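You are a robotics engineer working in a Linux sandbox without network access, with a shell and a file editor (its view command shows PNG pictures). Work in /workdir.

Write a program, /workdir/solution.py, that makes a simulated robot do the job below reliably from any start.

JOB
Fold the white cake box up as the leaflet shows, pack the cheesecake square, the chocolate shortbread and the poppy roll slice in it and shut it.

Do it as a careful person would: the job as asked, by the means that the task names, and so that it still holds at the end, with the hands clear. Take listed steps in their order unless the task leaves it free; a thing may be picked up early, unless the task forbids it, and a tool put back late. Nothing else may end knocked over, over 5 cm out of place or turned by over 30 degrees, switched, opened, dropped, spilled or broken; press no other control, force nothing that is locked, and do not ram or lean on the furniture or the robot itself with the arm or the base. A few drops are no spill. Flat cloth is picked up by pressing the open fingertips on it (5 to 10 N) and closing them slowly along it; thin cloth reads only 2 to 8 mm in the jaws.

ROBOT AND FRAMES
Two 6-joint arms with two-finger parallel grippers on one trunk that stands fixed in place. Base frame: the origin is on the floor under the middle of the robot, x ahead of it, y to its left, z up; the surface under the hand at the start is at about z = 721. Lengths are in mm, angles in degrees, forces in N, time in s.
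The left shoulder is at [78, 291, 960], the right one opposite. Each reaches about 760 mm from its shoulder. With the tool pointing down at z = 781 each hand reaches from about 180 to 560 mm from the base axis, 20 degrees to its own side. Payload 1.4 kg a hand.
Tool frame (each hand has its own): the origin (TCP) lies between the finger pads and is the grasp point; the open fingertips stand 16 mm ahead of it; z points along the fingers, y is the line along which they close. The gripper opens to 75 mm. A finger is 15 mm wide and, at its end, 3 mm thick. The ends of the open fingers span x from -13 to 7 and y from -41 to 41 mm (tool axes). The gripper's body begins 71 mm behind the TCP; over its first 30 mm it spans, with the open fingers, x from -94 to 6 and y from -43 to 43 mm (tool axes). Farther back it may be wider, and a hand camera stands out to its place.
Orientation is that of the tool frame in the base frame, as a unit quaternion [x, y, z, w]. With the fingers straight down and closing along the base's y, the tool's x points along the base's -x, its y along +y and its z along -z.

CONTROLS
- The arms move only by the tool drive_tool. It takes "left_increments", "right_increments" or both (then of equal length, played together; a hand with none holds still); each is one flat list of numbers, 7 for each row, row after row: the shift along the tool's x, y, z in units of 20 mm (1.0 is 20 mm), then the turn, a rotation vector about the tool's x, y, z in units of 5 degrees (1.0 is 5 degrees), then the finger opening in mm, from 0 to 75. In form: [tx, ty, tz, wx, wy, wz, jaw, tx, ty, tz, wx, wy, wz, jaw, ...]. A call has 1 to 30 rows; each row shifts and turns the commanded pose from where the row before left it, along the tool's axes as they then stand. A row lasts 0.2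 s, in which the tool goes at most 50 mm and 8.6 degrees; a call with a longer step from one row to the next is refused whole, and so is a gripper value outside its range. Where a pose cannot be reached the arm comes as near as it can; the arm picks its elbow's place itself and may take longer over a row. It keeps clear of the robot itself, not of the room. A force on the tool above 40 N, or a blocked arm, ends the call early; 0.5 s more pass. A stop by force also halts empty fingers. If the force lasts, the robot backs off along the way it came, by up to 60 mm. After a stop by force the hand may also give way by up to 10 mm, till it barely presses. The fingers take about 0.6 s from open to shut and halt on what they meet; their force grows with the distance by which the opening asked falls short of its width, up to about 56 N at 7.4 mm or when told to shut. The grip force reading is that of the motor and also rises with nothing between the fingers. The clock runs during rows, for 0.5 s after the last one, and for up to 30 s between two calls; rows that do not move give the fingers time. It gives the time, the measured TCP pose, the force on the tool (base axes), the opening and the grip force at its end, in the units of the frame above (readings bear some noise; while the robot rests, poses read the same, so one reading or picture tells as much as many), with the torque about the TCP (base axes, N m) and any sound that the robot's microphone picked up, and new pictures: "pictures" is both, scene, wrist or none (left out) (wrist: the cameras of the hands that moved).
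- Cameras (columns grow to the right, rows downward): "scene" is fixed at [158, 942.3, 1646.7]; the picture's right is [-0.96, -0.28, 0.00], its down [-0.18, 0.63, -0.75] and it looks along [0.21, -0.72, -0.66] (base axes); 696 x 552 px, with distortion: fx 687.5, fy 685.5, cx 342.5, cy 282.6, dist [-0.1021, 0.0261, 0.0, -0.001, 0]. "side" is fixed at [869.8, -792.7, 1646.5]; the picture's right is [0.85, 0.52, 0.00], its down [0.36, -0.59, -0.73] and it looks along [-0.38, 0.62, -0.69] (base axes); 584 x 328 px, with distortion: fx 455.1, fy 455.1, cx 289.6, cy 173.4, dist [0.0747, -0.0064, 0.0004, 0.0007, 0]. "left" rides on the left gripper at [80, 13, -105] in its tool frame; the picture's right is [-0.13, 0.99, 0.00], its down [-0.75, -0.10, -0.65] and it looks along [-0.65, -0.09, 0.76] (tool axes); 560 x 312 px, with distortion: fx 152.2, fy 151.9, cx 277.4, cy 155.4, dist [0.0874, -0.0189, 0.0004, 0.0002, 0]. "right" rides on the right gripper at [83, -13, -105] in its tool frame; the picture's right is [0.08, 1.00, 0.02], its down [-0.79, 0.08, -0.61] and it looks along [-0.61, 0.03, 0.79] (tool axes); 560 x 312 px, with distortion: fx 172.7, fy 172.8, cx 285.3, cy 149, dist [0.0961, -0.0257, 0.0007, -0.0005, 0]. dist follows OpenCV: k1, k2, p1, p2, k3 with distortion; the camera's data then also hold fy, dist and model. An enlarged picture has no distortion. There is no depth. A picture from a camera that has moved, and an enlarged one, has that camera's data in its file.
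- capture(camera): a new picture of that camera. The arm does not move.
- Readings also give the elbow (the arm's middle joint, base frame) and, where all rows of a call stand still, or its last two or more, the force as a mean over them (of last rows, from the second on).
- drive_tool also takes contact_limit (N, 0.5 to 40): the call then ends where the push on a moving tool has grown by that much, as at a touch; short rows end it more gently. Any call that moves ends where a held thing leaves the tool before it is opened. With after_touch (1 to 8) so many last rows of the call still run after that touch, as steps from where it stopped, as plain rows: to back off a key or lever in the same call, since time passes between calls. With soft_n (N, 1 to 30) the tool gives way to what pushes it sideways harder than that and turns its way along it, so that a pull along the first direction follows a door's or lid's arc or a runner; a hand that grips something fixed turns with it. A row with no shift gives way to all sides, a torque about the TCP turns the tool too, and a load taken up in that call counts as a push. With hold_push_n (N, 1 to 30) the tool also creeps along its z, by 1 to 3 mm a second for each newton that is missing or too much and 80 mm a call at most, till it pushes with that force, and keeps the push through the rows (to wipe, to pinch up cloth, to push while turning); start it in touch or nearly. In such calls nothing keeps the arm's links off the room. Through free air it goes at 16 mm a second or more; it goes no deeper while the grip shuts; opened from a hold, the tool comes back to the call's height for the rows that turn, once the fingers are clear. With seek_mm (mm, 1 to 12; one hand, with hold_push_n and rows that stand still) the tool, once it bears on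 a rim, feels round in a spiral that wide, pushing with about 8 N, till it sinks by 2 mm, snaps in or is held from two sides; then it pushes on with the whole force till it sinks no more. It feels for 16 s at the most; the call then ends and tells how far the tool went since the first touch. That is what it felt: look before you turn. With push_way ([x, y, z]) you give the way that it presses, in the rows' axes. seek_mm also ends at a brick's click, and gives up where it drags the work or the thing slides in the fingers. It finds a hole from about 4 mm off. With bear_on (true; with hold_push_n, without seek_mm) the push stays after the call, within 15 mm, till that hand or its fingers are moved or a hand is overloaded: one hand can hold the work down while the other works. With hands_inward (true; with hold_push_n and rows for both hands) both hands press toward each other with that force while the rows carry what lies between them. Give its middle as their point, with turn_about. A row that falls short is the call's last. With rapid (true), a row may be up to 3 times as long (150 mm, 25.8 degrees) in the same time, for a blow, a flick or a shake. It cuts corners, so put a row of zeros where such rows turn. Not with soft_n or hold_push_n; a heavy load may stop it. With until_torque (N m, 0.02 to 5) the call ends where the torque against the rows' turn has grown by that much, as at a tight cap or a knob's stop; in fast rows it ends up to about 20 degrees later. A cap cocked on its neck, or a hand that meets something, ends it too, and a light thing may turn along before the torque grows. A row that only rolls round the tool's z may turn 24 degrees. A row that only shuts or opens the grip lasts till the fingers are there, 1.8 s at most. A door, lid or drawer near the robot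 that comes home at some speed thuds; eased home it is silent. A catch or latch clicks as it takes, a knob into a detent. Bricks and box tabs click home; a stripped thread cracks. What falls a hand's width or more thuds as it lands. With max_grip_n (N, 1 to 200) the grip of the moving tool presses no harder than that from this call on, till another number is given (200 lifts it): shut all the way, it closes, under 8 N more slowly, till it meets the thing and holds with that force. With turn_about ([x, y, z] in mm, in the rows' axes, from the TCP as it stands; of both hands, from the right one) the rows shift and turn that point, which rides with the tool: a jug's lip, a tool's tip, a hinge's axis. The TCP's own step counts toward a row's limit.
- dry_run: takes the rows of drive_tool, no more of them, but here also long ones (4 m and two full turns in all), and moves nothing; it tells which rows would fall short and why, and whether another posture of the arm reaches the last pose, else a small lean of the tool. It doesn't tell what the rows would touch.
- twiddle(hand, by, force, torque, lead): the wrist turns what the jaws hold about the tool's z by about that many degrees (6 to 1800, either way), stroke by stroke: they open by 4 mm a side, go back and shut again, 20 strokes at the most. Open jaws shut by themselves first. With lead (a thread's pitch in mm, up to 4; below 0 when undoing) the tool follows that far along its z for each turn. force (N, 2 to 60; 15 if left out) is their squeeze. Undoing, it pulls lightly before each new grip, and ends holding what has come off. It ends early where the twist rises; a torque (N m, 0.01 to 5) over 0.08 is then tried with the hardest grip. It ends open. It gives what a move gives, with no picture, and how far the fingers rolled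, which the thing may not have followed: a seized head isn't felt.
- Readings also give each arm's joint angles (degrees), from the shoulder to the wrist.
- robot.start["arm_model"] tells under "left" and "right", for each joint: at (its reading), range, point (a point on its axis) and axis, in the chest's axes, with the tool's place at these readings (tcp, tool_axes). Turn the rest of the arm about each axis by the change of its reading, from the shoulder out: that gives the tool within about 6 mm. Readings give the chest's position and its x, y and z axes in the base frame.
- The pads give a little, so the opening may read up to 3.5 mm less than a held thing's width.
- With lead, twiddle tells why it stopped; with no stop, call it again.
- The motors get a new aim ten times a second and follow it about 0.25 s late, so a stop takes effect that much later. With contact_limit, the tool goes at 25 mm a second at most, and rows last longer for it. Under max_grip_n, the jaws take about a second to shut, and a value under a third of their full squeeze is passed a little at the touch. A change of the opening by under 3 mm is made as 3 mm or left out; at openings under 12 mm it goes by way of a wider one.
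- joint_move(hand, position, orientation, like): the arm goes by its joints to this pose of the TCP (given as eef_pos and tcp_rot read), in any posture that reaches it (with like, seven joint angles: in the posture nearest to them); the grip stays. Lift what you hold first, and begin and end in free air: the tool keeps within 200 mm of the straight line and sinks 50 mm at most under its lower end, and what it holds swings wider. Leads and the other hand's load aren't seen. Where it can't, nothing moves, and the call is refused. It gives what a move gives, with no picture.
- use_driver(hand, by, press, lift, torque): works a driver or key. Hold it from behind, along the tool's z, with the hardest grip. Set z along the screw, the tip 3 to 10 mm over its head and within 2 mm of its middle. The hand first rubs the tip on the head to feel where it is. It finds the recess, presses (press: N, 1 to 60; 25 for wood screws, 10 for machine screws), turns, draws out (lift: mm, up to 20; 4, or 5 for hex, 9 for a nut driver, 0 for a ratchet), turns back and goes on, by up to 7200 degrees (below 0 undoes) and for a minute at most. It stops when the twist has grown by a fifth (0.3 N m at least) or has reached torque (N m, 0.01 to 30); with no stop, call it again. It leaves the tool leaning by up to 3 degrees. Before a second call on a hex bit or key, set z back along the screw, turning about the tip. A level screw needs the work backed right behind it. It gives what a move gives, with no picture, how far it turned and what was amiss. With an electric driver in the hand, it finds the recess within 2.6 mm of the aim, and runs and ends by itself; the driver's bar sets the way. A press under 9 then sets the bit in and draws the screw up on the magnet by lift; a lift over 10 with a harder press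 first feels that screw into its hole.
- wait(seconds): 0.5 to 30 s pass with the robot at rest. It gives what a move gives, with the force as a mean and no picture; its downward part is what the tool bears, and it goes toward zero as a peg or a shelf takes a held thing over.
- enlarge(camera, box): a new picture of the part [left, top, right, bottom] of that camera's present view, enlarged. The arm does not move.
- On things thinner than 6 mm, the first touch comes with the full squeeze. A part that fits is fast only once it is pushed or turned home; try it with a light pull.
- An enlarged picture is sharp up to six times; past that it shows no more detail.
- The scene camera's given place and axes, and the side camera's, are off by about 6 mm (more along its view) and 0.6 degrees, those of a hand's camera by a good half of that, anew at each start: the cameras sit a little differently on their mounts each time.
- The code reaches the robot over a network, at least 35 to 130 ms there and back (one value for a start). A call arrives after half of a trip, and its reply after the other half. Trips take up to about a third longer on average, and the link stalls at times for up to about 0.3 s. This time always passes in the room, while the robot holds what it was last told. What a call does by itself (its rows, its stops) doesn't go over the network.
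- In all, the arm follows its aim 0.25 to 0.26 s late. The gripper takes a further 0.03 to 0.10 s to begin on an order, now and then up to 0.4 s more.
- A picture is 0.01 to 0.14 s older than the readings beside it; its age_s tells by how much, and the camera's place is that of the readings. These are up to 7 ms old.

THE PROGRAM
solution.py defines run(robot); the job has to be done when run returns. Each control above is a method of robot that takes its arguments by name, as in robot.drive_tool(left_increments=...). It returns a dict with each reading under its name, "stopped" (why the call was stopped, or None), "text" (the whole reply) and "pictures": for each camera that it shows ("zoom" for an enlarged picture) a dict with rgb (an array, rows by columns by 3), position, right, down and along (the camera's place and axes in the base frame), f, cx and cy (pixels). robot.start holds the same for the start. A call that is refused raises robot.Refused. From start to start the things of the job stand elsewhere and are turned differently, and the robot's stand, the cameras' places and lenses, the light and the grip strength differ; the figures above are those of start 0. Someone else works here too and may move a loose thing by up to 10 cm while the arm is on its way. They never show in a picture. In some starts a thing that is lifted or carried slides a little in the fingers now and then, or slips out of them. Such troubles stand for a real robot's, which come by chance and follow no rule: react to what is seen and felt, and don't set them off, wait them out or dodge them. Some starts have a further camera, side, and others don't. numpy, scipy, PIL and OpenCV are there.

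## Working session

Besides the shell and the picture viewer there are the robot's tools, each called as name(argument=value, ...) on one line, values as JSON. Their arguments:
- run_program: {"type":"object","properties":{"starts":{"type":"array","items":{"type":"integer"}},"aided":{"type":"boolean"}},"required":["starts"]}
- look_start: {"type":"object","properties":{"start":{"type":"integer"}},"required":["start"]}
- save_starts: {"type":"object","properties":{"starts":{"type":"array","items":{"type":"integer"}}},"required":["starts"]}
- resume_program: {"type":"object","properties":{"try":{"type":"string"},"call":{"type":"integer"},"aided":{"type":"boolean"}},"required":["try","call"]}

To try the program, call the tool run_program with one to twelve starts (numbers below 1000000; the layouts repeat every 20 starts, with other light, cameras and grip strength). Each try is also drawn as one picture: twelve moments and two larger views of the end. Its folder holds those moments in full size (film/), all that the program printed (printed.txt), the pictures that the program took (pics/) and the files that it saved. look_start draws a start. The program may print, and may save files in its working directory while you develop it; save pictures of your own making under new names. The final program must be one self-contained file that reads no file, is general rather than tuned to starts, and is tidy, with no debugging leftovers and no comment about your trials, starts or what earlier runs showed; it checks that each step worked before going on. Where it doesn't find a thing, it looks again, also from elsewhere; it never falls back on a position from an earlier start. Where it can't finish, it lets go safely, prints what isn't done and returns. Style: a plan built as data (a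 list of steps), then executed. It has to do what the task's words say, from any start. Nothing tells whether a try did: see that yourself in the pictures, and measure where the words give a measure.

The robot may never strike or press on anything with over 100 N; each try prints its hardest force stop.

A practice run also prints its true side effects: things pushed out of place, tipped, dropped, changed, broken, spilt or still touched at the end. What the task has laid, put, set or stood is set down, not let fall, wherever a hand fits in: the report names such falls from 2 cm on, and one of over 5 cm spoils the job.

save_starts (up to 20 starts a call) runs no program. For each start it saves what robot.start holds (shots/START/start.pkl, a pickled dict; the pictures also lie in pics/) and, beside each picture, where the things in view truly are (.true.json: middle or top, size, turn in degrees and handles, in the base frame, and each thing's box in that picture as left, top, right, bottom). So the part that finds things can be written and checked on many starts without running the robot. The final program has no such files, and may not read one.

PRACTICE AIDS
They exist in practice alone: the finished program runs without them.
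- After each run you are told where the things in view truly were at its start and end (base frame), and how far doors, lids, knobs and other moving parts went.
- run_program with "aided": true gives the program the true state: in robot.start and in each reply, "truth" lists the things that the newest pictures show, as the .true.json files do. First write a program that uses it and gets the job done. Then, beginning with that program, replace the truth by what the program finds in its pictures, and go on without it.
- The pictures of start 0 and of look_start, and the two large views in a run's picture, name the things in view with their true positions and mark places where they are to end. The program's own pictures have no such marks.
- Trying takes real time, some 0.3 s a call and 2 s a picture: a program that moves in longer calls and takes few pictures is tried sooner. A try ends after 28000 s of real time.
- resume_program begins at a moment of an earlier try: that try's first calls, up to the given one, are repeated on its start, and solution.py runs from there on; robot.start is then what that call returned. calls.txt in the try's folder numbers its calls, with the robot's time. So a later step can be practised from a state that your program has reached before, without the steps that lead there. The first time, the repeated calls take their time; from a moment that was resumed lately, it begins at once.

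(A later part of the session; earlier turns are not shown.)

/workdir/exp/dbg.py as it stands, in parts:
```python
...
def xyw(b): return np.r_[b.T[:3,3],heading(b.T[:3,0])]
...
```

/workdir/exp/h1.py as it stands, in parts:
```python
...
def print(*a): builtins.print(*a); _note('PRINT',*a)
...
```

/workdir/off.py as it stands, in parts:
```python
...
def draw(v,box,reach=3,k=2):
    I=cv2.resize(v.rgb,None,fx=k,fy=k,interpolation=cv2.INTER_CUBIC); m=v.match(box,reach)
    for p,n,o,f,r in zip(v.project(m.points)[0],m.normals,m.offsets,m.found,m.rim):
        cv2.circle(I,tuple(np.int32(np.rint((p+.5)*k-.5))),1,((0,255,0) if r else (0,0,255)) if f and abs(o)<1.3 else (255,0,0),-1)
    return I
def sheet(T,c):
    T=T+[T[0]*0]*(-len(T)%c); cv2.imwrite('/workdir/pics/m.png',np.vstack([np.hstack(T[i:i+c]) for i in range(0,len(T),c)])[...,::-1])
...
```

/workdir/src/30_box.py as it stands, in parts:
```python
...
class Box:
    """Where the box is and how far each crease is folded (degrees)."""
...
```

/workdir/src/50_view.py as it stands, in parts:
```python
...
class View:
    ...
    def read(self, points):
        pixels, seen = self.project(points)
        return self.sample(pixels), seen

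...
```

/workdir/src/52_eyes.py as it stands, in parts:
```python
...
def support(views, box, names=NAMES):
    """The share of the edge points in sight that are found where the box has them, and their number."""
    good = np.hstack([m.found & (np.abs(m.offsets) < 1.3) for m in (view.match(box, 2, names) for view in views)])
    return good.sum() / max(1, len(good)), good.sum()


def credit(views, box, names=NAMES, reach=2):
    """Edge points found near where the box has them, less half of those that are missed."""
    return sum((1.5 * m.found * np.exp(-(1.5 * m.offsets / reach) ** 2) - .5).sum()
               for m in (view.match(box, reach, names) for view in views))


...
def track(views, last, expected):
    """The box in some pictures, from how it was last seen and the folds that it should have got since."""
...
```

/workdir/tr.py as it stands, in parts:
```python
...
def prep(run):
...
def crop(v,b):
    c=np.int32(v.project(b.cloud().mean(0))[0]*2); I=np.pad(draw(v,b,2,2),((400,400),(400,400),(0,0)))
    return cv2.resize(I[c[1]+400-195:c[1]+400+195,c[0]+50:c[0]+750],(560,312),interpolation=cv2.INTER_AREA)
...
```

```bash
cd /workdir && grep -n '#692' runs/080_start213/log.txt | cut -c1-600; cat exp/dbg.py | cut -c1-240; cat seepics.py | cut -c1-200; grep -h -B1 -A3 'held thing' runs/080_start231/log.txt | cut -c1-260
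```

```text
541:    #692 l[223 -101 87] e[223 -136 -9] w43.2  {'stopped': 'stopped in row 8 (left hand): the held thing left the tool; the commanded pose is now the measured one', 'stopped in 
import pickle,time,traceback
np.set_printoptions(precision=1,suppress=True,linewidth=200,legacy='1.25')
LOG=open('log.txt','w')
import builtins
def note(*a): builtins.print(*[np.round(x,1) if isinstance(x,float) else x for x in a],file=LOG,flush=True)
SH={'left side':'sF','right side':'sN','left front ear':'feF','right front ear':'feN','left back ear':'beF','right back ear':'beN','front wall':'fw','wall top':'wt','inner wall':'iw','back wall':'bw','lid':'lid','left lid wing':'wF','right 
def myname(n): return n.replace('left','far').replace('right','near').replace('lid ','')
AB={myname(k):v for k,v in SH.items()}
LAST={}; TRUE={'box':Box(np.eye(4))}
def soak(r):
    b=TRUE['box']; T=b.T; f=dict(b.folds)
    for t in r.get('truth') or []:
        if t['name']=='white cake box': T=pose(t['centre'],rot(Z,t['yaw']-180)); TRUE['tilt']=t['tilt']
        elif t['name'][15:] in SH and 'now' in t: f[myname(t['name'][15:])]=t['now']
        elif 'box' not in t['name']: TRUE[t['name']]=t
    b=Box(T,f)
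    for t in r.get('truth') or []:
        if t['name']=='white cake box lid' and not any(u['name'].endswith('back wall') for u in r['truth']):
            a=np.arange(0,100,1.); b=b.folded({'back wall':a[np.argmin([np.linalg.norm(b.folded({'back wall':x}).at('lid',0,-227.6)-t['centre']) for x in a])]})
    TRUE['box']=b
LAST2={}
def tstr(full=False,L=LAST):
    b=TRUE['box']; s=''
    for k,v in [('box',"[%.0f,%.0f,%.0f]y%.0ft%s"%(*b.T[:3,3],heading(b.T[:3,0]),TRUE.get('tilt')))]+[(AB[n],'=%d'%round(b.folds[n])) for n in AB]+[(n[:4],'[%.0f,%.0f,%.0f]'%tuple(p) if abs(p).max()<90 else '=0') for n in PASTRIES if n in T
        if L.get(k,'=0')!=v or (full and v!='=0'): s+=k+v+' '
        L[k]=v
    return s
DBG={'on':True,'n':0,'views':[],'looks':[],'eyes':None}
def trace(rig,paths):
    r=rig.reply; o=f"    #{DBG['n']}"; e=DBG['eyes']; Bi=inv(e.box.T) if e and e.box else np.eye(4)
    f=lambda v:'['+' '.join('%.0f'%x for x in v)+']'
    for h in paths:
        a=rig.arms[h]; p=apply(Bi@a.pose,TIP)
        o+=f" {h[0]}{f(p)} e{f(p-apply(Bi@a.goal,TIP))} w{a.width:.1f}"+(f" g{a.grip:.0f}" if a.grip>1 else '')
        for n in PASTRIES:
            if r.get('truth') and n in TRUE and a.width<62 and 'G' in DBG:
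                c=apply(DBG['G'],vec(*TRUE[n]['centre'])-TRUE['box'].T[2,3]*Z)-apply(a.pose,BITE)
                if np.linalg.norm(c)<30: o+=f" {n[:3]}{f(c)}t{TRUE[n].get('tilt')}"
    ex={k:v for k,v in r.items() if v is not None and not k.startswith(('left_','right_','chest','left joints','right joints')) and k not in('text','time','pictures','truth','arm_model','stops so far') and not MOCK}
    note(o,tstr(L=LAST2) if r.get('truth') else '',str(ex).replace('out of reach, approached as far as the arm can','OOR')[:130] if ex else '')
class Counted:
    def __init__(s,robot): s.r=robot; s.start=robot.start; s.Refused=robot.Refused; soak(s.start)
    def __getattr__(s,k):
        def f(**a): DBG['n']+=1; r=getattr(s.r,k)(**a); soak(r); return r
        return f
_vi=View.__init__
def _init(s,picture,room,arm=None,palette=None):
    table=room.table; _vi(s,picture,room,arm,palette); s.id=len(DBG['views']); b=TRUE['box']
    p=dict(picture); p['rgb']=cv2.imencode('.png',np.asarray(p['rgb']))[1]
    DBG['views'].append((p,table,arm and (arm.name,arm.q,arm.way,arm.push),b.T,b.folds,DBG['n']))
View.__init__=_init
def xyw(b): return np.r_[b.T[:3,3],heading(b.T[:3,0])]
def dump(rig,eyes,**more):
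    S={k:v for k,v in rig.robot.start.items() if k!='pictures'}
    pickle.dump(dict(start=S,views=DBG['views'],looks=DBG['looks'],errors={h:a.errors for h,a in rig.arms.items()},table=rig.room.table,
        box=eyes.box and (eyes.box.T,eyes.box.folds),true={k:v for k,v in TRUE.items() if k!='box'},**more),open('d.pkl','wb'))
MOCK=[]
_aim=Arm.aim
def aim(s,way):
    q,spare=s.ik(way.pose)
    if spare<0: note("out of reach", s.name, float(spare), np.degrees(q))
    return _aim(s,way)
Arm.aim=aim
import sys,pickle,cv2,numpy as np
# seepics.py run cols call call ... : raw pictures taken at those calls
d=pickle.load(open(f'runs/{sys.argv[1]}/d.pkl','rb')); cols=int(sys.argv[2]); P=[]
for n in sys.argv[3:]:
    for v in d['views']:
        if v[5]==int(n):
            I=cv2.imdecode(v[0]['rgb'],1)[...,::-1]
            if v[2] is None: I=cv2.resize(I[130:390,60:527],(560,312),interpolation=cv2.INTER_CUBIC) if I.shape[0]>400 else cv2.resize(I,(560,312))
            I=cv2.resize(I,(560,312)).copy(); cv2.putText(I,n,(5,20),0,.6,(0,0,255),2); P.append(I)
while len(P)%cols: P.append(0*P[0])
cv2.imwrite('pics/m.png',np.vstack([np.hstack(P[i:i+cols]) for i in range(0,len(P),cols)]))
    #604 l[175 -120 10] e[0 -2 2] w49.8 g3 che[-2 -4 -4]t0  
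    #605 l[153 -106 90] e[115 -71 -5] w44.1 g6 che[-2 -2 -7]t3  {'stopped': 'stopped in row 8 (left hand): the held thing left the tool; the commanded pose is now the measured one', 'stopped in 
    #608 l[176 -121 13] e[1 -2 5] w44.1 g6 che[-2 -4 -7]t1  
PRINT Trouble on trying to pack the cheesecake square: stopped in row 8 (left hand): the held thing left the tool; the commanded pose is now the measured one
    #609 l[176 -120 12] e[1 -2 5] w61.9 che[-2 -4 -7]t0  
    #610 l[160 -118 77] e[0 1 -4] w61.9  
    #611 r[-117 -478 191] e[0 0 0] w44.8  
--
    #711 r[162 -237 4] e[-1 -0 -2] w48.3 g1 pop[0 0 -2]t0  
    #712 r[159 -238 83] e[159 -271 -12] w41.4 g5 pop[-0 0 -2]t1  {'stopped': 'stopped in row 6 (right hand): the held thing left the tool; the commanded pose is now the measured one', 'stopped in
    #715 r[161 -237 7] e[-1 -0 2] w41.4 g5 pop[1 0 -2]t0  
PRINT Trouble on trying to pack the poppy roll slice: stopped in row 6 (right hand): the held thing left the tool; the commanded pose is now the measured one
    #716 l[-94 223 190] e[0 -0 0] w44.1  
    #717 r[161 -237 6] e[-1 -0 1] w59.7 pop[1 0 -4]t0  
    #718 r[152 -241 78] e[-2 -2 -6] w59.7  
```

```bash
cd /workdir && sed -n '533,570p' runs/080_start213/log.txt | cut -c1-170; cat grips.py | cut -c1-200; python3 seepics.py 080_start213 3 686 700 703 708
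```

```text
pack left (40, 198) 40 (0, 31) 0
    #682 l[244 -111 50] e[-2 0 -2] w74.6  
inspect 95.8 [-5.3  0.1  0. ] -0.0 52.2
    #687 l[243 -111 35] e[-0 1 0] w74.6  
    #688 l[243 -111 5] e[-1 1 -2] w74.6  
    #689 l[242 -109 5] e[-1 3 -1] w74.6  
    #690 l[246 -110 8] e[2 2 1] w74.6  
    #691 l[246 -110 7] e[3 2 1] w49.8 g6 pop[2 -2 -4]t0  
    #692 l[223 -101 87] e[223 -136 -9] w43.2  {'stopped': 'stopped in row 8 (left hand): the held thing left the tool; the commanded pose is now the measured one', 'stopp
    #695 l[223 -101 87] e[-0 -2 0] w0.0 g24  
PRINT Trouble on trying to pack the poppy roll slice: stopped in row 8 (left hand): the held thing left the tool; the commanded pose is now the measured one
    #696 l[223 -101 87] e[-0 -2 0] w0.0 g24  
    #697 r[-37 -703 191] e[-0 0 0] w74.9  
#700 pack the poppy roll slice cpu60
found poppy roll slice [575.7 229.9 722.8]
merit 14.6
pack left (20, 180) 20 (0, 31) 0
    #704 l[216 -104 53] e[0 -1 3] w74.9  
inspect 67.4 [-6.9 -0.4  0. ] 0.0 47.0
    #709 l[214 -104 37] e[1 -1 4] w74.9  
    #710 l[212 -104 31] e[-0 -1 -2] w74.9  
    #711 l[213 -104 32] e[-0 -1 -1] w74.9  
    #712 l[213 -104 8] e[-0 -1 3] w74.9  
    #713 l[212 -104 3] e[-1 -1 -2] w74.9  
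    #714 l[213 -104 4] e[1 -1 -1] w74.9  
    #715 l[210 -104 1] e[-2 -1 -4] w48.2 g2 pop[5 -1 1]t0  
    #716 l[-2 29 91] e[-2 -3 -3] w41.2 g5 pop[1 2 -1]t1  
    #720 l[-1 31 92] e[-1 -1 -2] w41.2 g4 pop[1 1 -1]t1  
    #721 l[1 31 94] e[1 -1 -0] w41.2 g4 pop[1 2 -2]t1  
    #722 l[-2 31 6] e[-2 -1 0] w41.2 g4 pop[1 2 -1]t1 popp[-2,36,13]  
    #723 l[-1 31 6] e[-1 -1 0] w58.4 pop[0 1 -2]t0 popp[-2,36,12]  
    #724 l[-1 31 93] e[-1 -1 -1] w58.4  
  look#727 popp[-2,36,12] |[-0.5  4.5  0.1]
  look#730 |[-0.5  4.5  0.1]
#730 lift the lid off the table cpu63
merit 12.0
chosen [('left', ('far wing', 0, 0.55, -1))]
    #731 l[69 -216 72] e[-1 2 0] w44.6  
import glob,re,sys
for p in sorted(glob.glob('/workdir/runs/'+sys.argv[1]+'/log.txt')):
    o=p.split('/')[3][4:]+' '; cur=None
    for l in open(p):
        if l.startswith('inspect'):
            if cur: o+=fmt(cur)
            cur=[float(l.split()[-1])]
        m=re.search(r' w([\d.]+) g(\d+) (che|cho|pop)\[(.*?)\]t(\d+)',l)
        if m and cur is not None: cur.append((m[3],float(m[1]),int(m[2]),int(m[5]),m[4].split()[2]))
        fmt=lambda c: f"{c[1][0]}{c[1][1]:.0f}-{c[1][1]-min(x[1] for x in c[1:]):.0f}g{max(x[2] for x in c[1:])}t{max(x[3] for x in c[1:])} " if len(c)>1 else '- '
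    if cur: o+=fmt(cur)
    print(o)
```

View /workdir/pics/m.png

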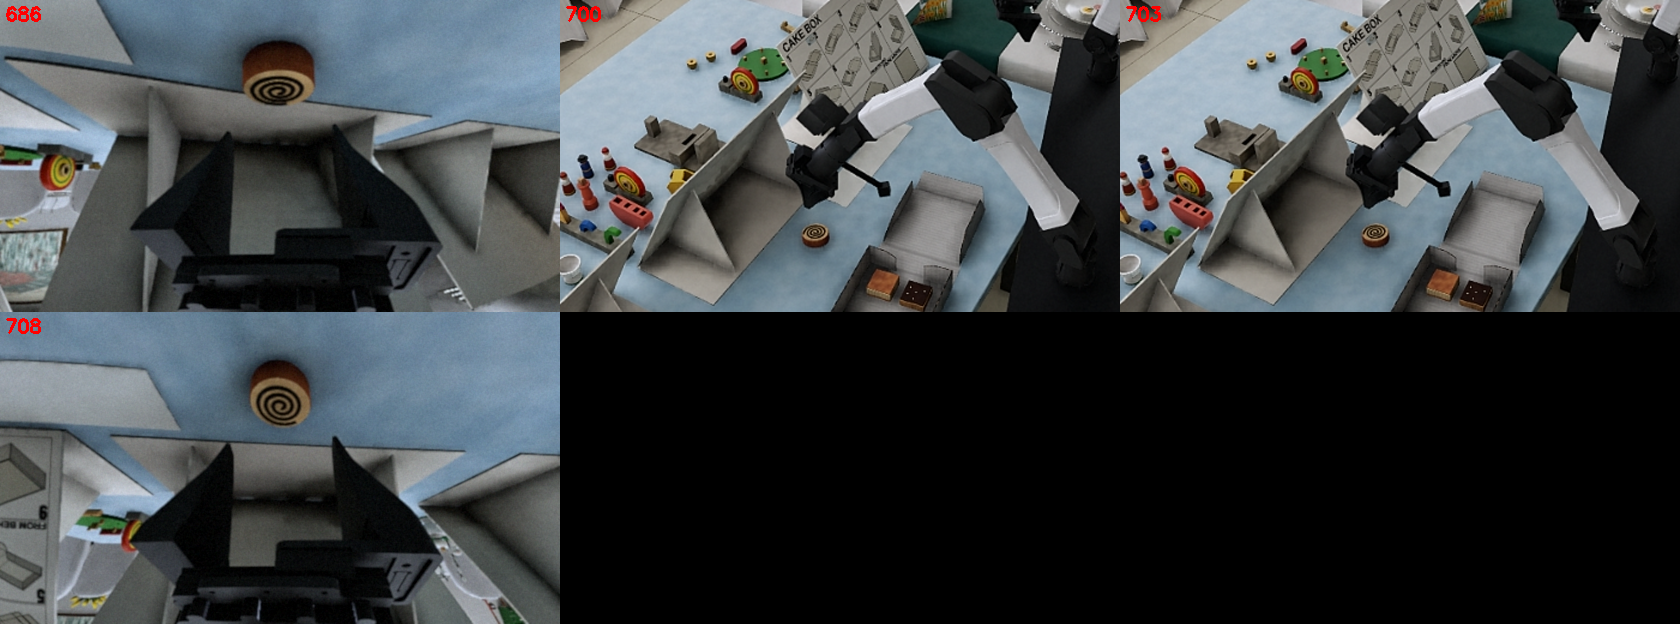

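```bash
cd /workdir && cat src/52_eyes.py src/56_look.py; cat exp/nop.py
```

```text
# ---------------------------------------------------------------- finding the box

def search(views, box, turns, reach):
    """The shift and turn of the box that best cover what is white and leave the table bare."""
    half = int(380 / CELL)
    cloud, centre = box.cloud(), box.T[:3, 3]
    layer = np.rint((cloud[:, 2] - centre[2]) / 17)
    maps = {}
    for k in np.unique(layer[layer < 5]):
        table, white, _ = sum(view.kinds(GROUND + (centre[2] + 17 * k) * Z) * 1. for view in views)
        maps[k] = np.float32((white / 2 - table) / np.maximum(1, table + white))
    found = []
    for angle in turns:
        spots, score = np.rint((cloud - centre) @ rot(Z, angle).T / CELL).astype(int)[:, :2] + half, 0
        for k, evidence in maps.items():
            shape = np.zeros((2 * half + 1,) * 2, np.float32)
            shape[tuple(spots[layer == k].T)] = 1
            shape = cv2.morphologyEx(shape, cv2.MORPH_CLOSE, np.ones((5, 5)))
            if k == 0:
                shape = 2 * shape - cv2.erode(shape, disc(6)) - cv2.dilate(shape, disc(5))
            score = score + cv2.filter2D(evidence, -1, shape, borderType=cv2.BORDER_CONSTANT)
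        score = np.where(around(centre) < reach, score, -np.inf)
        found.append((score.max(), angle, GROUND.reshape(-1, 3)[score.argmax()]))
    _, angle, spot = max(found, key=lambda f: f[0])
    return box.moved(pose(spot + centre[2] * Z, rot(Z, angle) @ box.T[:3, :3]))


def looseness(view, box, surveying):
    """By how many millimetres and degrees a camera may be off; a hand is trusted most near the box."""
    if surveying:
        return np.repeat([.6, .1] if view.arm else [15, 1.5], 3)
    distance = np.linalg.norm(box.cloud() - view.T[:3, 3], axis=1).min() if view.arm else 0
    return np.repeat([.7, .12], 3) * np.clip((distance / 170) ** 2, 1, 5)


def fit(views, box, doubts, reaches, arms=(), panels=NAMES):
    """Fit the box's place and the doubtful folds to its edges; with arms, their errors too.

    Gives the box and how sure it is: the standard errors of x, y, z, turn and those folds."""
    names, n = list(doubts), len(Arm.PRIOR)
    own = 5 + len(names)
    first = own + n * len(arms)
    spread = np.r_[30, 30, 10 if arms else .01, 8, list(doubts.values()), .5, np.tile(Arm.SPREAD, len(arms)),
                   np.ravel([looseness(view, box, bool(arms)) for view in views])]
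    x = np.zeros(len(spread))
    x[own:first] = np.ravel([arm.errors - Arm.PRIOR for arm in arms])
    sways = [view.sway() if view.arm in arms else None for view in views]

    def adopt():
        for i, arm in enumerate(arms):
            arm.errors = Arm.PRIOR + x[own + n * i:][:n]
        for view, jitter in zip(views, x[first:].reshape(-1, 6)):
            T = view.place(view.arm.errors) if view.arm else view.given
            view.T = twist(jitter, T[:3, 3]) @ T
        return Box(pose(box.T[:3, 3] + x[:3], rot(Z, x[3]) @ box.T[:3, :3]), {
            **box.folds, **{name: box.folds[name] + dx for name, dx in zip(names, x[4:])}})

    def turning(point, axis):
        return np.radians(np.r_[np.cross(point, axis), axis])

    for reach in reaches:
        shape, rows, misses = adopt(), [], []
        hinges = [turning(shape.at(name, *PANELS[name].hinge), shape.frame(name)[:3, :3] @ PANELS[name].axis)
                  for name in names]
        moves = np.array([*np.eye(6)[:3], turning(shape.T[:3, 3], Z), *hinges]).T
        for k, view in enumerate(views):
            found = view.match(shape, reach, panels)
            panel, points, normals, rim, offsets, _ = (column[found.found] for column in found)
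            pull = view.leverage(points, normals)
            pull = np.c_[pull, np.cross(points, pull)]
            J = np.zeros((len(pull), len(x)))
            J[:, :own - 1], J[:, own - 1] = pull @ moves, rim
            for i, name in enumerate(names):
                J[:, 4 + i] *= np.isin(panel, [NAMES.index(member) for member in family(name)])
            if view.arm in arms:
                J[:, own + n * arms.index(view.arm):][:, :n] = -pull @ sways[k]
            J[:, first + 6 * k:][:, :6] = -pull @ np.array(
                [*np.eye(6)[:3], *(turning(view.T[:3, 3], axis) for axis in np.eye(3))]).T
            rows.append(J)
            misses.append(offsets - x[own - 1] * rim)
        J, miss, step, scale = np.vstack(rows), np.hstack(misses), np.zeros(len(x)), max(.8, reach / 3.5)
        for _ in range(4):
            weight = (scale + (miss - J @ step) ** 2 / scale) ** -2
            H = J.T @ (J * weight[:, None]) + np.diag(spread ** -2)
            step = np.linalg.solve(H, J.T @ (weight * miss) - x / spread ** 2)
        x += step
    return adopt(), np.sqrt(np.diag(np.linalg.inv(H)))[:own - 1]


def support(views, box, names=NAMES):
    """The share of the edge points in sight that are found where the box has them, and their number."""
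    good = np.hstack([m.found & (np.abs(m.offsets) < 1.3) for m in (view.match(box, 2, names) for view in views)])
    return good.sum() / max(1, len(good)), good.sum()


def credit(views, box, names=NAMES, reach=2):
    """Edge points found near where the box has them, less half of those that are missed."""
    return sum((1.5 * m.found * np.exp(-(1.5 * m.offsets / reach) ** 2) - .5).sum()
               for m in (view.match(box, reach, names) for view in views))


def amended(views, box):
    """The box with its bent lid, wings and flap turned, if they are plainly not where it has them."""
    for name in family("lid"):
        if box.folds[name] > 55 and credit(views, box, family(name)) < 0:
            turned = max((box.folded({name: box.folds[name] + by}) for by in range(-45, 31, 3)),
                         key=lambda shape: credit(views, shape, family(name)))
            if credit(views, turned, family(name)) > 8 and support(views, turned, family(name))[0] > .6:
                box = turned
    return box


def track(views, last, expected):
    """The box in some pictures, from how it was last seen and the folds that it should have got since."""
    doubts = {name: 8. if name in expected else .7 for name in NAMES[1:] if last.folds[name] != LATCHED.get(name)}
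    expected = {name: angle for name, angle in expected.items() if name in doubts}
    steady = [name for name in NAMES if not any(name in family(other) for other in expected)]

    def scanned(box):
        for name, likeliest in expected.items():
            low, high = np.clip(np.sort([last.folds[name], likeliest]) + [-25, 25], -12, 116)
            box = max((box.folded({name: angle}) for angle in np.arange(low, high + 1, 4)), key=lambda shape: (
                credit(views, shape, family(name), 3) - abs(shape.folds[name] - likeliest) ** .5))
        return box

    def fits(box):
        box = fit(views, box, {}, (14, 9, 6, 4, 3), panels=steady)[0]
        seeds = [scanned(box)] + [fit(views, shape, dict.fromkeys(expected, 8.), (14, 9, 6))[0]
                                  for shape in (box, last.moved(box.T)) if expected]
        for seed in seeds:
            shape = fit(views, seed, doubts, (4, 3, 2, 2))[0]
            yield credit(views, shape), support(views, shape)[0], shape

    best = max(fits(last.folded(expected)), key=by_merit)
    if best[1] < .7:
        best = max(best, *fits(search(views, last.folded(expected), range(-40, 41, 4), 170)), key=by_merit)
    return fit(views, amended(views, best[2]), {}, (4, 2))[0]


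def find_blank(views, arms, table):
    """The flat blank, whichever way round it fits better, while the arms' errors are unknown."""
    def fitted(guess):
        for arm in arms:
            arm.errors = Arm.PRIOR
        return fit(views, guess, {}, (24, 18, 12, 8, 5, 3, 2), arms)[0]

    first = search(views, Box(pose([350, 0, table + CARD / 2])), range(-90, 90, 4), 600)
    second = search(views, first, range(168, 193, 4), 300)
    return fitted(max(first, second, key=lambda guess: support(views, fitted(guess))[1]))


# ---------------------------------------------------------------- looking

class Eyes:
    """Keeps track of the box and of what stands round it."""

    def __init__(self, rig):
        self.rig, self.box, self.heights, self.pastries = rig, None, None, {}
        self.views, self.haunts = [], {}            # where the box was last seen from, and each pastry found
        self.palettes, self.scene = {}, None        # what the survey tells about the cameras

    def snap(self, camera):
        picture = self.rig.robot.capture(camera=camera)["pictures"][camera]
        view = View(picture, self.rig.room, self.rig.arms.get(camera), self.palettes.get(camera))
        if camera == "scene" and self.scene is not None:
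            view.T = view.given = self.scene
        return view

    def aboard(self, name):
        """Whether a pastry lies on the card."""
        return name in self.pastries and self.box.hides(self.pastries[name].foot + 12 * Z, self.pastries[name].foot[None] - 5 * Z)[0]

    def believe(self, box):
        for name in filter(self.aboard, PASTRIES):
            pastry, shift = self.pastries[name], box.T @ inv(self.box.T)
            self.pastries[name] = pastry._replace(foot=apply(shift, pastry.foot), yaw=pastry.yaw + heading(shift[:3, 0]))
        self.box, self.rig.clutter = box, cKDTree(box.cloud())

    def overview(self):
        """Pictures of the whole table from both hands."""
        rig, views = self.rig, []
        for hand in sorted(HANDS, key=lambda h: rig.arms[h].side * rig.arms[h].goal[1, 3]):
            arm = rig.arms[hand]
            rig.park(rig.other(hand))
            rig.travel(hand, placed([290, 70 * arm.side, rig.room.table + 215], downward(180, 8)), 75)
            views.append(self.snap(hand))
            rig.park(hand)
            views.append(self.snap(hand))
        return views

    def over_box(self):
        """Pictures of what the box's walls hide from afar."""
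        rig = self.rig
        for hand, arm in rig.arms.items():
            rig.park(rig.other(hand))
            for ahead, pitch in product((130, 90, 50, 10), (0, -15, -30)):
                spot = self.box.at("base", 0, -90, 135) + [ahead, 110 * arm.side, 0]
                T = placed(spot, downward(heading(arm.foot - spot), pitch))
                q, spare = arm.ik(T)
                if spare > 8 and rig.gaps(hand, q, 75).min() > 22 and rig.route(hand, T) is not None:
                    rig.travel(hand, T, 75)
                    yield self.snap(hand)
                    break
        yield self.snap("scene")

    def chart(self, views, blank):
        """Map the table and find the pastries in pictures that all show the flat blank at one place."""
        shares = [support([view], blank)[0] for view in views if len(view.match(blank, 2).points) > 60]
        if len(shares) < 4 or sorted(shares)[1] < .35:
            raise Failure("the flat blank is not seen lying still")
        self.pastries, self.haunts = {}, {}
        self.believe(blank)
        table = blank.T[2, 3] - CARD / 2
        depth, self.heights = chart_room(views, table, footprint(blank.cloud()))
        self.rig.room = Room(table, depth)
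        self.seek(views, PASTRIES)

    def seek(self, views, names):
        """Search the table for some pastries; once found, they are not sought where other things stood."""
        room = self.rig.room
        where = (room.depth > 0) & (around(370 * X) < 560) & (cv2.erode(np.float32(self.heights), disc(5)) < TALL)
        if set(names) <= set(self.haunts):
            where &= np.any([self.heights < 2, *(around(self.haunts[name]) < 125 for name in names)], 0)
        for name in set(self.pastries) - set(names):
            where &= around(self.pastries[name].foot) > 42
        bulky = cv2.dilate(cv2.erode(np.uint8(self.heights > 55), disc(6)), disc(9))
        for name, pastry in find_pastries(views, self.box, where, names).items():
            note("found", name, pastry.foot)
            self.pastries[name], self.haunts[name] = pastry, pastry.foot
            self.heights = np.minimum(self.heights, np.where(around(pastry.foot) < np.where(bulky, 46, 100), 1, TALL))
        self.furnish()

    def furnish(self, but=None):
        """Tell the arms what stands on the table."""
        heights, room = np.float32(self.heights), self.rig.room
        for pastry in (self.pastries[name] for name in self.pastries if name != but and not self.aboard(name)):
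            outline = cv2.convexHull(np.int32(np.transpose(cells(prism(pastry))[::-1])))
            heights = cv2.fillPoly(heights.copy(), [outline], np.ptp(prism(pastry)[:, 2]) + 6)
        self.rig.room = Room(room.table, room.depth, heights)

    def stances(self, view, count):
        """Postures from which pictures of the blank tell most about the errors of a view's arm."""
        rig, arm, random = self.rig, view.arm, np.random.default_rng(1)
        probe, choices = copy(view), []
        outline = apply(self.box.T, EDGES.point[EDGES.cut])
        for _ in range(3000):
            tip = self.box.at("base", *random.uniform([-140, -350, 65], [140, 200, 170]))
            T = placed(tip, turn(random.uniform(-.65, .65, 3) * [1, 1, 0]) @ downward(random.uniform(0, 360)))
            q, spare = arm.ik(T)
            if spare < 12 or len(choices) >= 12 * count:
                continue
            probe.posture, probe.T = (q, 0., FREE), T @ probe.mount
            pixels, seen = probe.project(outline)
            if np.mean(seen & (pixels[:, 1] < probe.c[1] + 10)) > .4 and (rig.gaps(arm.name, q, 75) > (45, 25, 45)).all():
                sway = probe.sway()
                sway = np.r_[sway[:3] - skew(tip) @ sway[3:], 300 * sway[3:]]
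                choices.append((T, q, np.c_[sway, np.eye(6)[:, :3], np.r_[np.cross(Z, tip), 300 * Z] / 57]))
        doubt, chosen = np.diag(np.r_[Arm.SPREAD, 5, 5, 5, .5] ** 2), []
        for _ in range(min(count, len(choices))):
            gains = [np.linalg.det(np.eye(6) + J @ doubt @ J.T) for _, _, J in choices]
            chosen.append(choices.pop(int(np.argmax(gains))))
            J = chosen[-1][2]
            doubt = np.linalg.inv(np.linalg.inv(doubt) + J.T @ J)
        while chosen:
            yield chosen.pop(int(np.argmin([np.abs(q - arm.q).sum() for _, q, _ in chosen])))[0]

    def survey(self):
        """Find the flat blank, and learn the errors of arms and cameras from its known outline."""
        rig, arms = self.rig, list(self.rig.arms.values())
        first = {camera: self.snap(camera) for camera in rig.robot.start["pictures"]}
        views = [*first.values(), *self.overview()]
        self.chart(views, find_blank(views, arms, rig.room.table))
        for hand in HANDS:
            for T in self.stances(first[hand], 10):
                if rig.route(hand, T) is not None:
                    rig.travel(hand, T)
                    views.append(self.snap(hand))
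            rig.park(hand)
        for view in (view for view in views if not view.arm):
            view.given = self.box.T @ inv(search([view], self.box, [0], 60).T) @ view.T
        self.chart(views, fit(views, self.box, {}, (12, 8, 5, 3, 2, 2), arms)[0])
        self.scene = first["scene"].T
        self.palettes = {"scene": first["scene"].palette, **{
            arm.name: np.median([view.palette for view in views if view.arm is arm], 0) for arm in arms}}

    def watch_box(self, expected=None, elsewhere=False):
        """See how the box lies and is folded; gives the views."""
        views = self.overview() if elsewhere else [self.snap(hand) for hand in HANDS]
        views.append(self.snap("scene"))
        box = track(views, self.box, expected or {})
        share, count = support(views, box)
        note("share", share * 100, count)
        if share < .38 or count < 40:
            raise Failure("the box is not to be made out")
        self.believe(box)
        self.views = views
        return views

    def makes_out(self, name):
        """Whether one of the last views plainly shows a panel where it is taken to be."""
        return any(share > .65 and count > 15 for view in self.views for share, count in [support([view], self.box, [name])])

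    def look(self, expected=None, elsewhere=False):
        """Watch the box, and follow the pastries that have left their places."""
        views = self.watch_box(expected, elsewhere)
        gone = [name for name in PASTRIES if name not in self.pastries or presence(views, self.box, self.pastries[name]) < -.5]
        if gone:
            note("gone", gone)
            self.seek(views, gone)
        return views

    def sees(self, name):
        """Look for a pastry, from elsewhere if need be; tells whether it is found."""
        def shown(views):
            return name in self.pastries and presence(views, self.box, self.pastries[name]) > .4

        views = []
        for source in (self.look, self.over_box, partial(self.look, elsewhere=True)):
            views = [view for view in views if view.arm] + list(source())
            if not shown(views):
                self.seek(views, [name])
            if shown(views):
                return True
        return False

    def locate(self, name):
        """A pastry where it is seen or, if it is hidden, where a close look is to be taken for it."""
        if not self.sees(name) and name not in self.pastries:
            raise Failure(f"the {name} is not to be seen")
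        return self.pastries[name]

    def inspect(self, hand, name):
        """A pastry as a hand sees it from close by; a small shift is put down to that one view in part."""
        known, view = self.pastries[name], self.snap(hand)
        guesses = [known._replace(foot=known.foot + [x, y, 0], yaw=known.yaw + yaw)
                   for x, y, yaw in product((0, -20, 20), (0, -20, 20), (0, -25, 25) if sided(known) else (0,))]
        pastry, share = max((fit_pastry([view], self.box, guess, (10, 10, 12 if sided(known) else .01, 2, 1.5)) for guess in guesses),
                            key=lambda f: f[1] - np.linalg.norm(f[0].foot - known.foot) / 300)
        note("inspect", share * 100, pastry.foot - known.foot, pastry.yaw - known.yaw, pastry.width)
        if share < .4 or presence([view], self.box, pastry) < -.3:
            del self.pastries[name]
            raise Failure(f"the {name} has moved")
        shift = pastry.foot - known.foot
        self.pastries[name] = pastry._replace(foot=known.foot + shift * np.clip(np.linalg.norm(shift) / 16, .45, 1))
        return self.pastries[name]
def body(robot,rig,eyes,F):
    eyes.look((0,0,20),120)
    for h,a in rig.arms.items(): note(h,apply(inv(F.box.T)@a.pose,TIP),a.width)
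    note([(t['name'],t['centre']) for t in robot.capture(camera='side')['truth'] if 'box' not in t['name']])
```

```bash
cd /workdir && cat src/50_view.py; cat off.py | cut -c1-220; python3 grips.py '0[78][019]_*' | cut -c1-200
```

```text
# ---------------------------------------------------------------- pictures

WIDEST = 3.2                                        # squared tangent up to which the lens model holds
GLARE = np.log(240 + 8)                             # brightness from which a picture is burnt out

Match = namedtuple("Match", "panel points normals rim offsets found")


def best_steps(strength, reach, least):
    """Where along each profile (half pixels apart) the likeliest step is, and if there is one."""
    offsets = (np.arange(strength.shape[1]) - (strength.shape[1] - 1) / 2) / 2
    peak = (strength >= np.roll(strength, 1, 1)) & (strength >= np.roll(strength, -1, 1)) & (strength > least)
    merit = (peak * np.minimum(strength, 3 * least) * np.exp(-(offsets / reach) ** 2))[:, 1:-1]
    i, j = np.arange(len(merit)), merit.argmax(1) + 1
    a, b, c = strength[i, j - 1], strength[i, j], strength[i, j + 1]
    return offsets[j] + (a - c) / np.minimum(a - 2 * b + c, -1e-3) / 4, merit.max(1) > 0


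class View:
    """A picture and the place that it was taken from.

    Its layers are brightness and tone. Tone is red against blue: 0 on the table, 1 on white
    card, and far more on anything baked."""

    def __init__(self, picture, room, arm=None, palette=None):
        self.rgb = np.asarray(picture["rgb"])
        self.f, self.c = vec(picture["f"], picture.get("fy", picture["f"])), vec(picture["cx"], picture["cy"])
        self.lens = np.array(picture.get("dist", np.zeros(5)), float)
        axes = np.array([picture["right"], picture["down"], picture["along"]]).T
        self.T = self.given = pose(picture["position"], Rotation.from_matrix(axes).as_matrix())
        self.room, self.arm = room, arm
        if arm:
            self.posture = arm.q, arm.way, arm.push
            self.mount = inv(arm.fk(arm.q)) @ self.given
            self.T = self.place(arm.errors)
        logs = np.log(cv2.GaussianBlur(self.rgb.astype(np.float32), (0, 0), .7) + 8)
        light, warmth = logs.mean(2), logs[..., 0] - logs[..., 2]
        white, cool, warm = self.palette = self.gauge(light, warmth) if palette is None else palette
        self.layers = np.float32(np.dstack([light - white, (warmth - cool) / (warm - cool)]))

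    def gauge(self, light, warmth):
        """The brightness of white, and the warmth of table and card where the two meet."""
        self.layers = np.dstack([light, *(f(warmth, disc(3)) for f in (cv2.erode, cv2.dilate)),
                                 cv2.erode(light, disc(3))])
        samples, seen = self.read(GROUND[30:160:2, 50:-50:2] + self.room.table * Z)
        bright, cool, warm, darkest = samples[seen].T if seen.any() else self.layers.reshape(-1, 4).T
        white = np.percentile(bright, 75)
        rim = (darkest > white - .7) & (warm - cool > .12) & (warm - cool < .7)
        return white, *((np.median(cool[rim]), np.median(warm[rim])) if rim.sum() > 8 else (-.2, .1))

    def place(self, errors):
        q, way, push = self.posture
        return self.arm.fk(q + self.arm.bend(q, way, errors, push)) @ twist(errors[6:12], self.mount[:3, 3]) @ self.mount

    def sway(self):
        """The camera's shift and turn for a unit of each of the arm's errors."""
        here = inv(self.place(self.arm.errors))
        moves = [self.place(self.arm.errors + step) @ here for step in .01 * np.eye(len(Arm.PRIOR))]
        return np.array([np.r_[T[:3, 3], rotvec(T[:3, :3])] for T in moves]).T / .01

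    def project(self, points):
        """Pixels, and whether they are in the picture."""
        p = (points - self.T[:3, 3]) @ self.T[:3, :3]
        x, y = np.moveaxis(p[..., :2] / np.maximum(p[..., 2:], 1), -1, 0)
        r = np.minimum(x * x + y * y, WIDEST)
        k1, k2, p1, p2 = self.lens[:4]
        grow = 1 + r * (k1 + k2 * r) + 2 * (p1 * y + p2 * x)
        pixels = np.stack([x * grow + p2 * r, y * grow + p1 * r], -1) * self.f + self.c
        size = np.array(self.rgb.shape[1::-1])
        return pixels, (p[..., 2] > 15) & (r < WIDEST) & (np.abs(pixels - size / 2) < size / 2 - 3).all(-1)

    def sample(self, pixels):
        return np.stack([map_coordinates(layer, np.moveaxis(pixels, -1, 0), order=1, mode="nearest")
                         for layer in self.layers.T], -1)

    def read(self, points):
        pixels, seen = self.project(points)
        return self.sample(pixels), seen

    def kinds(self, points):
        """Whether table, something white or something baked is seen in line with some points."""
        samples, seen = self.read(points)
        light, tone = np.moveaxis(samples, -1, 0)
        lit = seen & (light > -1.1) & (light < GLARE - self.palette[0])
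        return np.array([lit & (tone > -.7) & (tone < .45), lit & (tone > .55) & (tone < 2), seen & (tone > 2)])

    def profiles(self, pixels, normals, reach):
        steps = np.arange(-reach - 1, reach + 1.1, .5)
        return np.moveaxis(self.sample(pixels[:, None] + steps[:, None] * normals[:, None]), -1, 0)

    def leverage(self, points, normals):
        """Pixels along the normals for each millimetre that the points shift."""
        moved = self.project(points[:, None] + np.r_[np.zeros((1, 3)), np.eye(3) / 10])[0]
        return 10 * np.einsum("nij,nj->ni", moved[:, 1:] - moved[:, :1], normals)

    def match(self, box, reach, names=NAMES):
        """The box's edge points that are in sight, and how far off they are found in the picture."""
        eye = self.T[:3, 3]
        folds = np.array([box.folds[name] for name in NAMES])
        use = np.isin(EDGES.panel, [NAMES.index(n) for n in names]) & (EDGES.cut | (folds[EDGES.panel] > 40))
        panel, point, out, cut = (column[use] for column in EDGES)
        frames = np.array([box.frame(name) for name in NAMES])[panel]
        points = np.einsum("nij,nj->ni", frames[:, :3, :3], point) + frames[:, :3, 3]
        out, face = np.einsum("nij,nj->ni", frames[:, :3, :3], out), frames[:, :3, 2]
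        across = np.cross(points - eye, np.cross(face, out))
        across /= np.linalg.norm(across, axis=1)[:, None]
        slant = (across * out).sum(1)
        across *= np.sign(slant)[:, None]
        points = points + CARD / 2 * np.where(cut[:, None], np.sign((across * face).sum(1))[:, None] * face, across)
        pixels, seen = self.project(points)
        along = self.project(points + np.cross(face, out))[0] - pixels
        normals = along[:, ::-1] * [1, -1] / (np.linalg.norm(along, axis=1)[:, None] + 1e-9)
        normals *= np.sign(((self.project(points + across)[0] - pixels) * normals).sum(1))[:, None]
        inside, outside = (box.sight(eye, points + side * across) for side in (-3, 4))
        inside[panel, np.arange(len(panel))] = np.nan
        seen &= ~(inside > 6).any(0) & ~(outside > -8).any(0)
        behind = eye + (points - eye) * (eye[2] - self.room.table) / np.maximum(eye[2] - points[:, 2:], 1)
        rim = np.isnan(outside).all(0) & (self.room.depth[cells(behind)] > 0)
        light, tone = self.profiles(pixels, normals, reach)
        seen &= light[:, light.shape[1] // 2 - 4:][:, :9].max(1) > -1.1
        darker, tone = np.minimum(light[:, :-4], light[:, 4:]), np.clip(tone, -.3, 1.3)
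        fall = (tone[:, :-4] - tone[:, 4:]) * (darker > -1.3)
        rise = (light[:, 4:] - light[:, :-4]) * (darker > -1.7)
        shaded = face[:, 2:] * np.sign(((eye - points) * face).sum(1))[:, None] < .7
        strength = np.where(rim[:, None], fall + 1.5 * shaded * rise, 3 * np.abs(rise) * (reach < 5))
        offsets, found = best_steps(strength, reach, .2)
        seen &= found | (light.mean(1) < GLARE - self.palette[0])
        return Match(*(column[seen] for column in (panel, points, normals, rim, offsets, found)))
import glob,pickle,sys
def note(*a): pass
exec(''.join(open(f).read() for f in sorted(glob.glob('/workdir/src/*.py'))))
np.set_printoptions(precision=1,suppress=True,linewidth=200)
def start(n): return pickle.load(open(f'/workdir/shots/{n}/start.pkl','rb'))
import json,time
def things(n): return {t['name']:t for f in glob.glob(f'/workdir/shots/{n}/pics/*true.json') for t in json.load(open(f))['things']}
def draw(v,box,reach=3,k=2):
    I=cv2.resize(v.rgb,None,fx=k,fy=k,interpolation=cv2.INTER_CUBIC); m=v.match(box,reach)
    for p,n,o,f,r in zip(v.project(m.points)[0],m.normals,m.offsets,m.found,m.rim):
        cv2.circle(I,tuple(np.int32(np.rint((p+.5)*k-.5))),1,((0,255,0) if r else (0,0,255)) if f and abs(o)<1.3 else (255,0,0),-1)
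    return I
def sheet(T,c):
    T=T+[T[0]*0]*(-len(T)%c); cv2.imwrite('/workdir/pics/m.png',np.vstack([np.hstack(T[i:i+c]) for i in range(0,len(T),c)])[...,::-1])
def xyw(b): return np.r_[b.T[:3,3],heading(b.T[:3,0])]
class D: pass
def load(path,cal=True,upto=None):
    d=D(); d.__dict__.update(pickle.load(open(path+'/d.pkl','rb'))); d.arms={h:Arm(d.start,h) for h in HANDS}; d.raw=d.views
    if cal:
        for h in HANDS: d.arms[h].errors=d.errors[h]
    d.depth=[np.float32(pickle.loads(zlib.decompress(c))['depth']) for c in list(getattr(d,'cks',{}).values())[-1:]]
    def view(i,palette=None):
        p,table,a,T,f,n=d.raw[i]; p=dict(p); p['rgb']=cv2.imdecode(p['rgb'],1); arm=None
        if a: arm=d.arms[a[0]]; arm.q,arm.way,arm.push=a[1:]
        v=View(p,Room(table,*d.depth[:n>20]),arm,palette); v.true=Box(T,f); v.n=n; return v
    d.view=view; d.views=[view(i) for i in range(len(d.raw))[:upto]]
    return d
import zlib
def restore(n,ck=None):
    ck=pickle.loads(zlib.decompress(ck or open(f'/workdir/ck/{n}','rb').read()))
    class R: pass
    R.start=dict(start(n),pictures={}); rig=Rig(R); eyes=Eyes(rig)
    for h,x in rig.arms.items(): x.__dict__.update(ck['arms'][h])
    rig.room=Room(ck['table'],np.float32(ck['depth'])); eyes.heights=ck['heights']; eyes.believe(Box(*ck['box'])); eyes.pastries={k:Pastry(*p) for k,p in ck['pastries'].items()}; eyes.furnish()
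    return rig,eyes
def topview(rig,eyes,k=2):
    H=(rig.room.distances==0).sum(2)*8.; I=np.zeros(H.shape+(3,),np.uint8); I[:]=(90,130,220); I[rig.room.depth<0]=60; I[footprint(eyes.box.cloud())]+=30
    I[H>0]=np.c_[np.full((H>0).sum(),255),np.clip(255-H[H>0]*2.2,0,255),0*H[H>0]]
    return I
def flip(I,k=2): return cv2.resize(I[::-1,::-1],None,fx=k,fy=k,interpolation=0)
start166 cho49-3g4t164 pop48-4g4t2 che41-0g4t5 cho43-0g6t180 pop43-0g5t1 
start180 che48-5g11t7 cho49-7g9t8 pop49-3g4t1 
start182 che49-4g5t1 cho50-4g5t16 pop49-6g9t1 
start184 pop47-1g8t1 che49-3g4t7 cho47-4g4t1 pop50-4g6t2 
start185 che48-1g8t1 cho43-0g4t5 pop50-1g8t9 
start187 
start188 
start189 che41-0g4t4 cho49-3g5t32 pop50-2g8t3 
start190 
start191 che50-2g8t2 cho42-0g4t16 pop48-4g3t1 
start193 che46-5g10t1 cho46-2g3t1 pop50-4g4t9 
start194 che48-6g5t0 cho51-5g10t1 - - - - - - - - - - 
start197 che48-6g13t11 cho49-3g19t21 pop48-2g10t1 
start216 
start213 che46-3g5t1 cho47-5g7t4 - pop50-0g6t0 pop48-7g5t1 
start216 che49-4g4t2 cho49-3g5t13 pop46-0g5t1 
start222 
start225 che49-4g6t1 - cho47-5g10t11 pop53-4g4t11 
start229 che46-4g4t12 cho49-3g4t21 pop50-4g6t1 
start231 che50-6g6t3 che46-0g5t13 cho43-0g3t9 pop48-7g5t1 pop46-5g8t1 
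```

```bash
cd /workdir && cat tr.py | cut -c1-250; cat > t17.py <<'E'
exec(open('tr.py').read().split("if __name__")[0]) if "if __name__" in open('tr.py').read() else None
E
grep -n 'look#391\|look#378\|share' runs/080_start222/log.txt | head | cut -c1-200
```

```text
from off import *
AB=dict(zip(NAMES,'base fw wt iw bw lid fl sF feF beF wF sN feN beN wN'.split()))
def prep(run):
    d=load(glob.glob(f'runs/{run}')[0],True,0); n0=d.looks[0][0][0]; S=[d.view(i) for i in range(n0)]
    cam=lambda v:v.arm.name if v.arm else v.rgb.shape
    d.pal={c:np.median([v.palette for v in S if cam(v)==c],0) for c in map(cam,S)}
    fit(S,Box(*d.looks[0][1:3]),{},(18,12,8,5,3,2),list(d.arms.values())); d.sc={cam(v):v.T for v in S if not v.arm}
    for h in HANDS: d.arms[h].errors=d.errors[h]
    def views(ids):
        V=[]
        for i in ids:
            a=d.raw[i][2]; c=a[0] if a else S[0].rgb.shape; v=d.view(i,d.pal[c]); V.append(v)
            if not a: v.T=v.given=d.sc[c]
        t=V[-1].true
        return V,t.moved(d.G@pose(t.T[:3,3]*[1,1,0],t.T[:3,:3]))
    d.get=views; d.S=S
    return d
SHOW=[]; PICS=[]
def crop(v,b):
    c=np.int32(v.project(b.cloud().mean(0))[0]*2); I=np.pad(draw(v,b,2,2),((400,400),(400,400),(0,0)))
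    return cv2.resize(I[c[1]+400-195:c[1]+400+195,c[0]+50:c[0]+750],(560,312),interpolation=cv2.INTER_AREA)
def one(run):
    d=prep(run); folds=FLAT.folds; o=run+': '; E=[]; Sh=[]; t0=time.process_time()
    for ids,T,f,ex,n in d.looks:
        V,t=d.get(ids); ex=dict(ex or {})
        for k in list(ex):
            if 'side' in k and ex[k]>80: ex={**dict.fromkeys(family(k),-9),**ex}
        if f['inner wall']>80: folds={**folds,**LATCHED}
        b=track(V,Box(T,folds),ex); folds=b.folds
        if n in SHOW: PICS.extend([draw(v,b,2,1) for v in V[:2]]+[crop(V[2],b)])
        e=(xyw(b)-xyw(t))[[0,1,3]]; E.append(e); s=support(V,b); Sh.append(s[0])
        w=(str(e) if (abs(e)>[2.5,2.5,1.5]).any() else '')+''.join('%s%+d'%(AB[k],b.folds[k]-t.folds[k]) for k in NAMES if abs(b.folds[k]-t.folds[k])>(4 if k in (ex or {}) else 7))
        if w or s[0]<.55: o+='#%d(%.2f)%s '%(n,s[0],w)
    return o[:700]+f' | mean {np.mean(E,0)} sd {np.std(E,0)} share {np.percentile(Sh,[0,10,50])*100} cpu {(time.process_time()-t0)/len(E):.1f}'
if __name__=='__main__':
    from multiprocessing import Pool
    cv2.setNumThreads(1)
    for s in Pool(2).imap(one,[p[5:] for a in sys.argv[1:] for p in sorted(glob.glob(f'runs/{a}'))]): print(s,flush=True)
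296:  look#378 box[304,225,715]y16t1 beN=93 wt=90 iw=91 bw=90 lid=10 fl=2 |[ 0.9 -3.2  0.7]bw+4
306:share 41.4 196
307:  look#391 box[308,227,719]y16t3 wt=89 iw=90 bw=4 lid=-1 wF=4 fl=1 |[-1.8 -7.9  0.5]bw+101 lid+4
```

```bash
cd /workdir && cat > t17.py <<'E'
from tr import *
d=prep('080_start222'); P=[]
for ids,T,f,ex,n in d.looks:
    if n in (391,396):
        V,t=d.get(ids); b=track(V,Box(T,f),ex or {})
        print(n,ex,xyw(Box(T,f)),xyw(b),xyw(t),{k:round(b.folds[k]) for k in ('back wall','lid')},support(V,b),credit(V,b),support(V,t),credit(V,t))
        P+=[draw(v,t,2,1) for v in V[:2]]+[crop(V[2],t)]
sheet(P,3)
E
python3 t17.py
```

```text
391 {'back wall': 0, 'lid': 0} [297.6 218.  714.6  15.8] [298.6 219.2 714.7  16. ] [300.7 223.2 714.6  15.1] {'back wall': 0, 'lid': 4} (np.float64(0.39807162534435264), np.int64(289)) 22.348063454220174 (np.float64(0.29784172661870506), np.int64(207)) -102.88245797725139
396 None [298.9 215.3 714.7  15.6] [296.1 222.7 714.7  14.7] [300.7 223.2 714.6  15.1] {'back wall': 105, 'lid': 4} (np.float64(0.5364341085271318), np.int64(346)) 128.42788757499773 (np.float64(0.5723039215686274), np.int64(467)) 194.65140350834696
```

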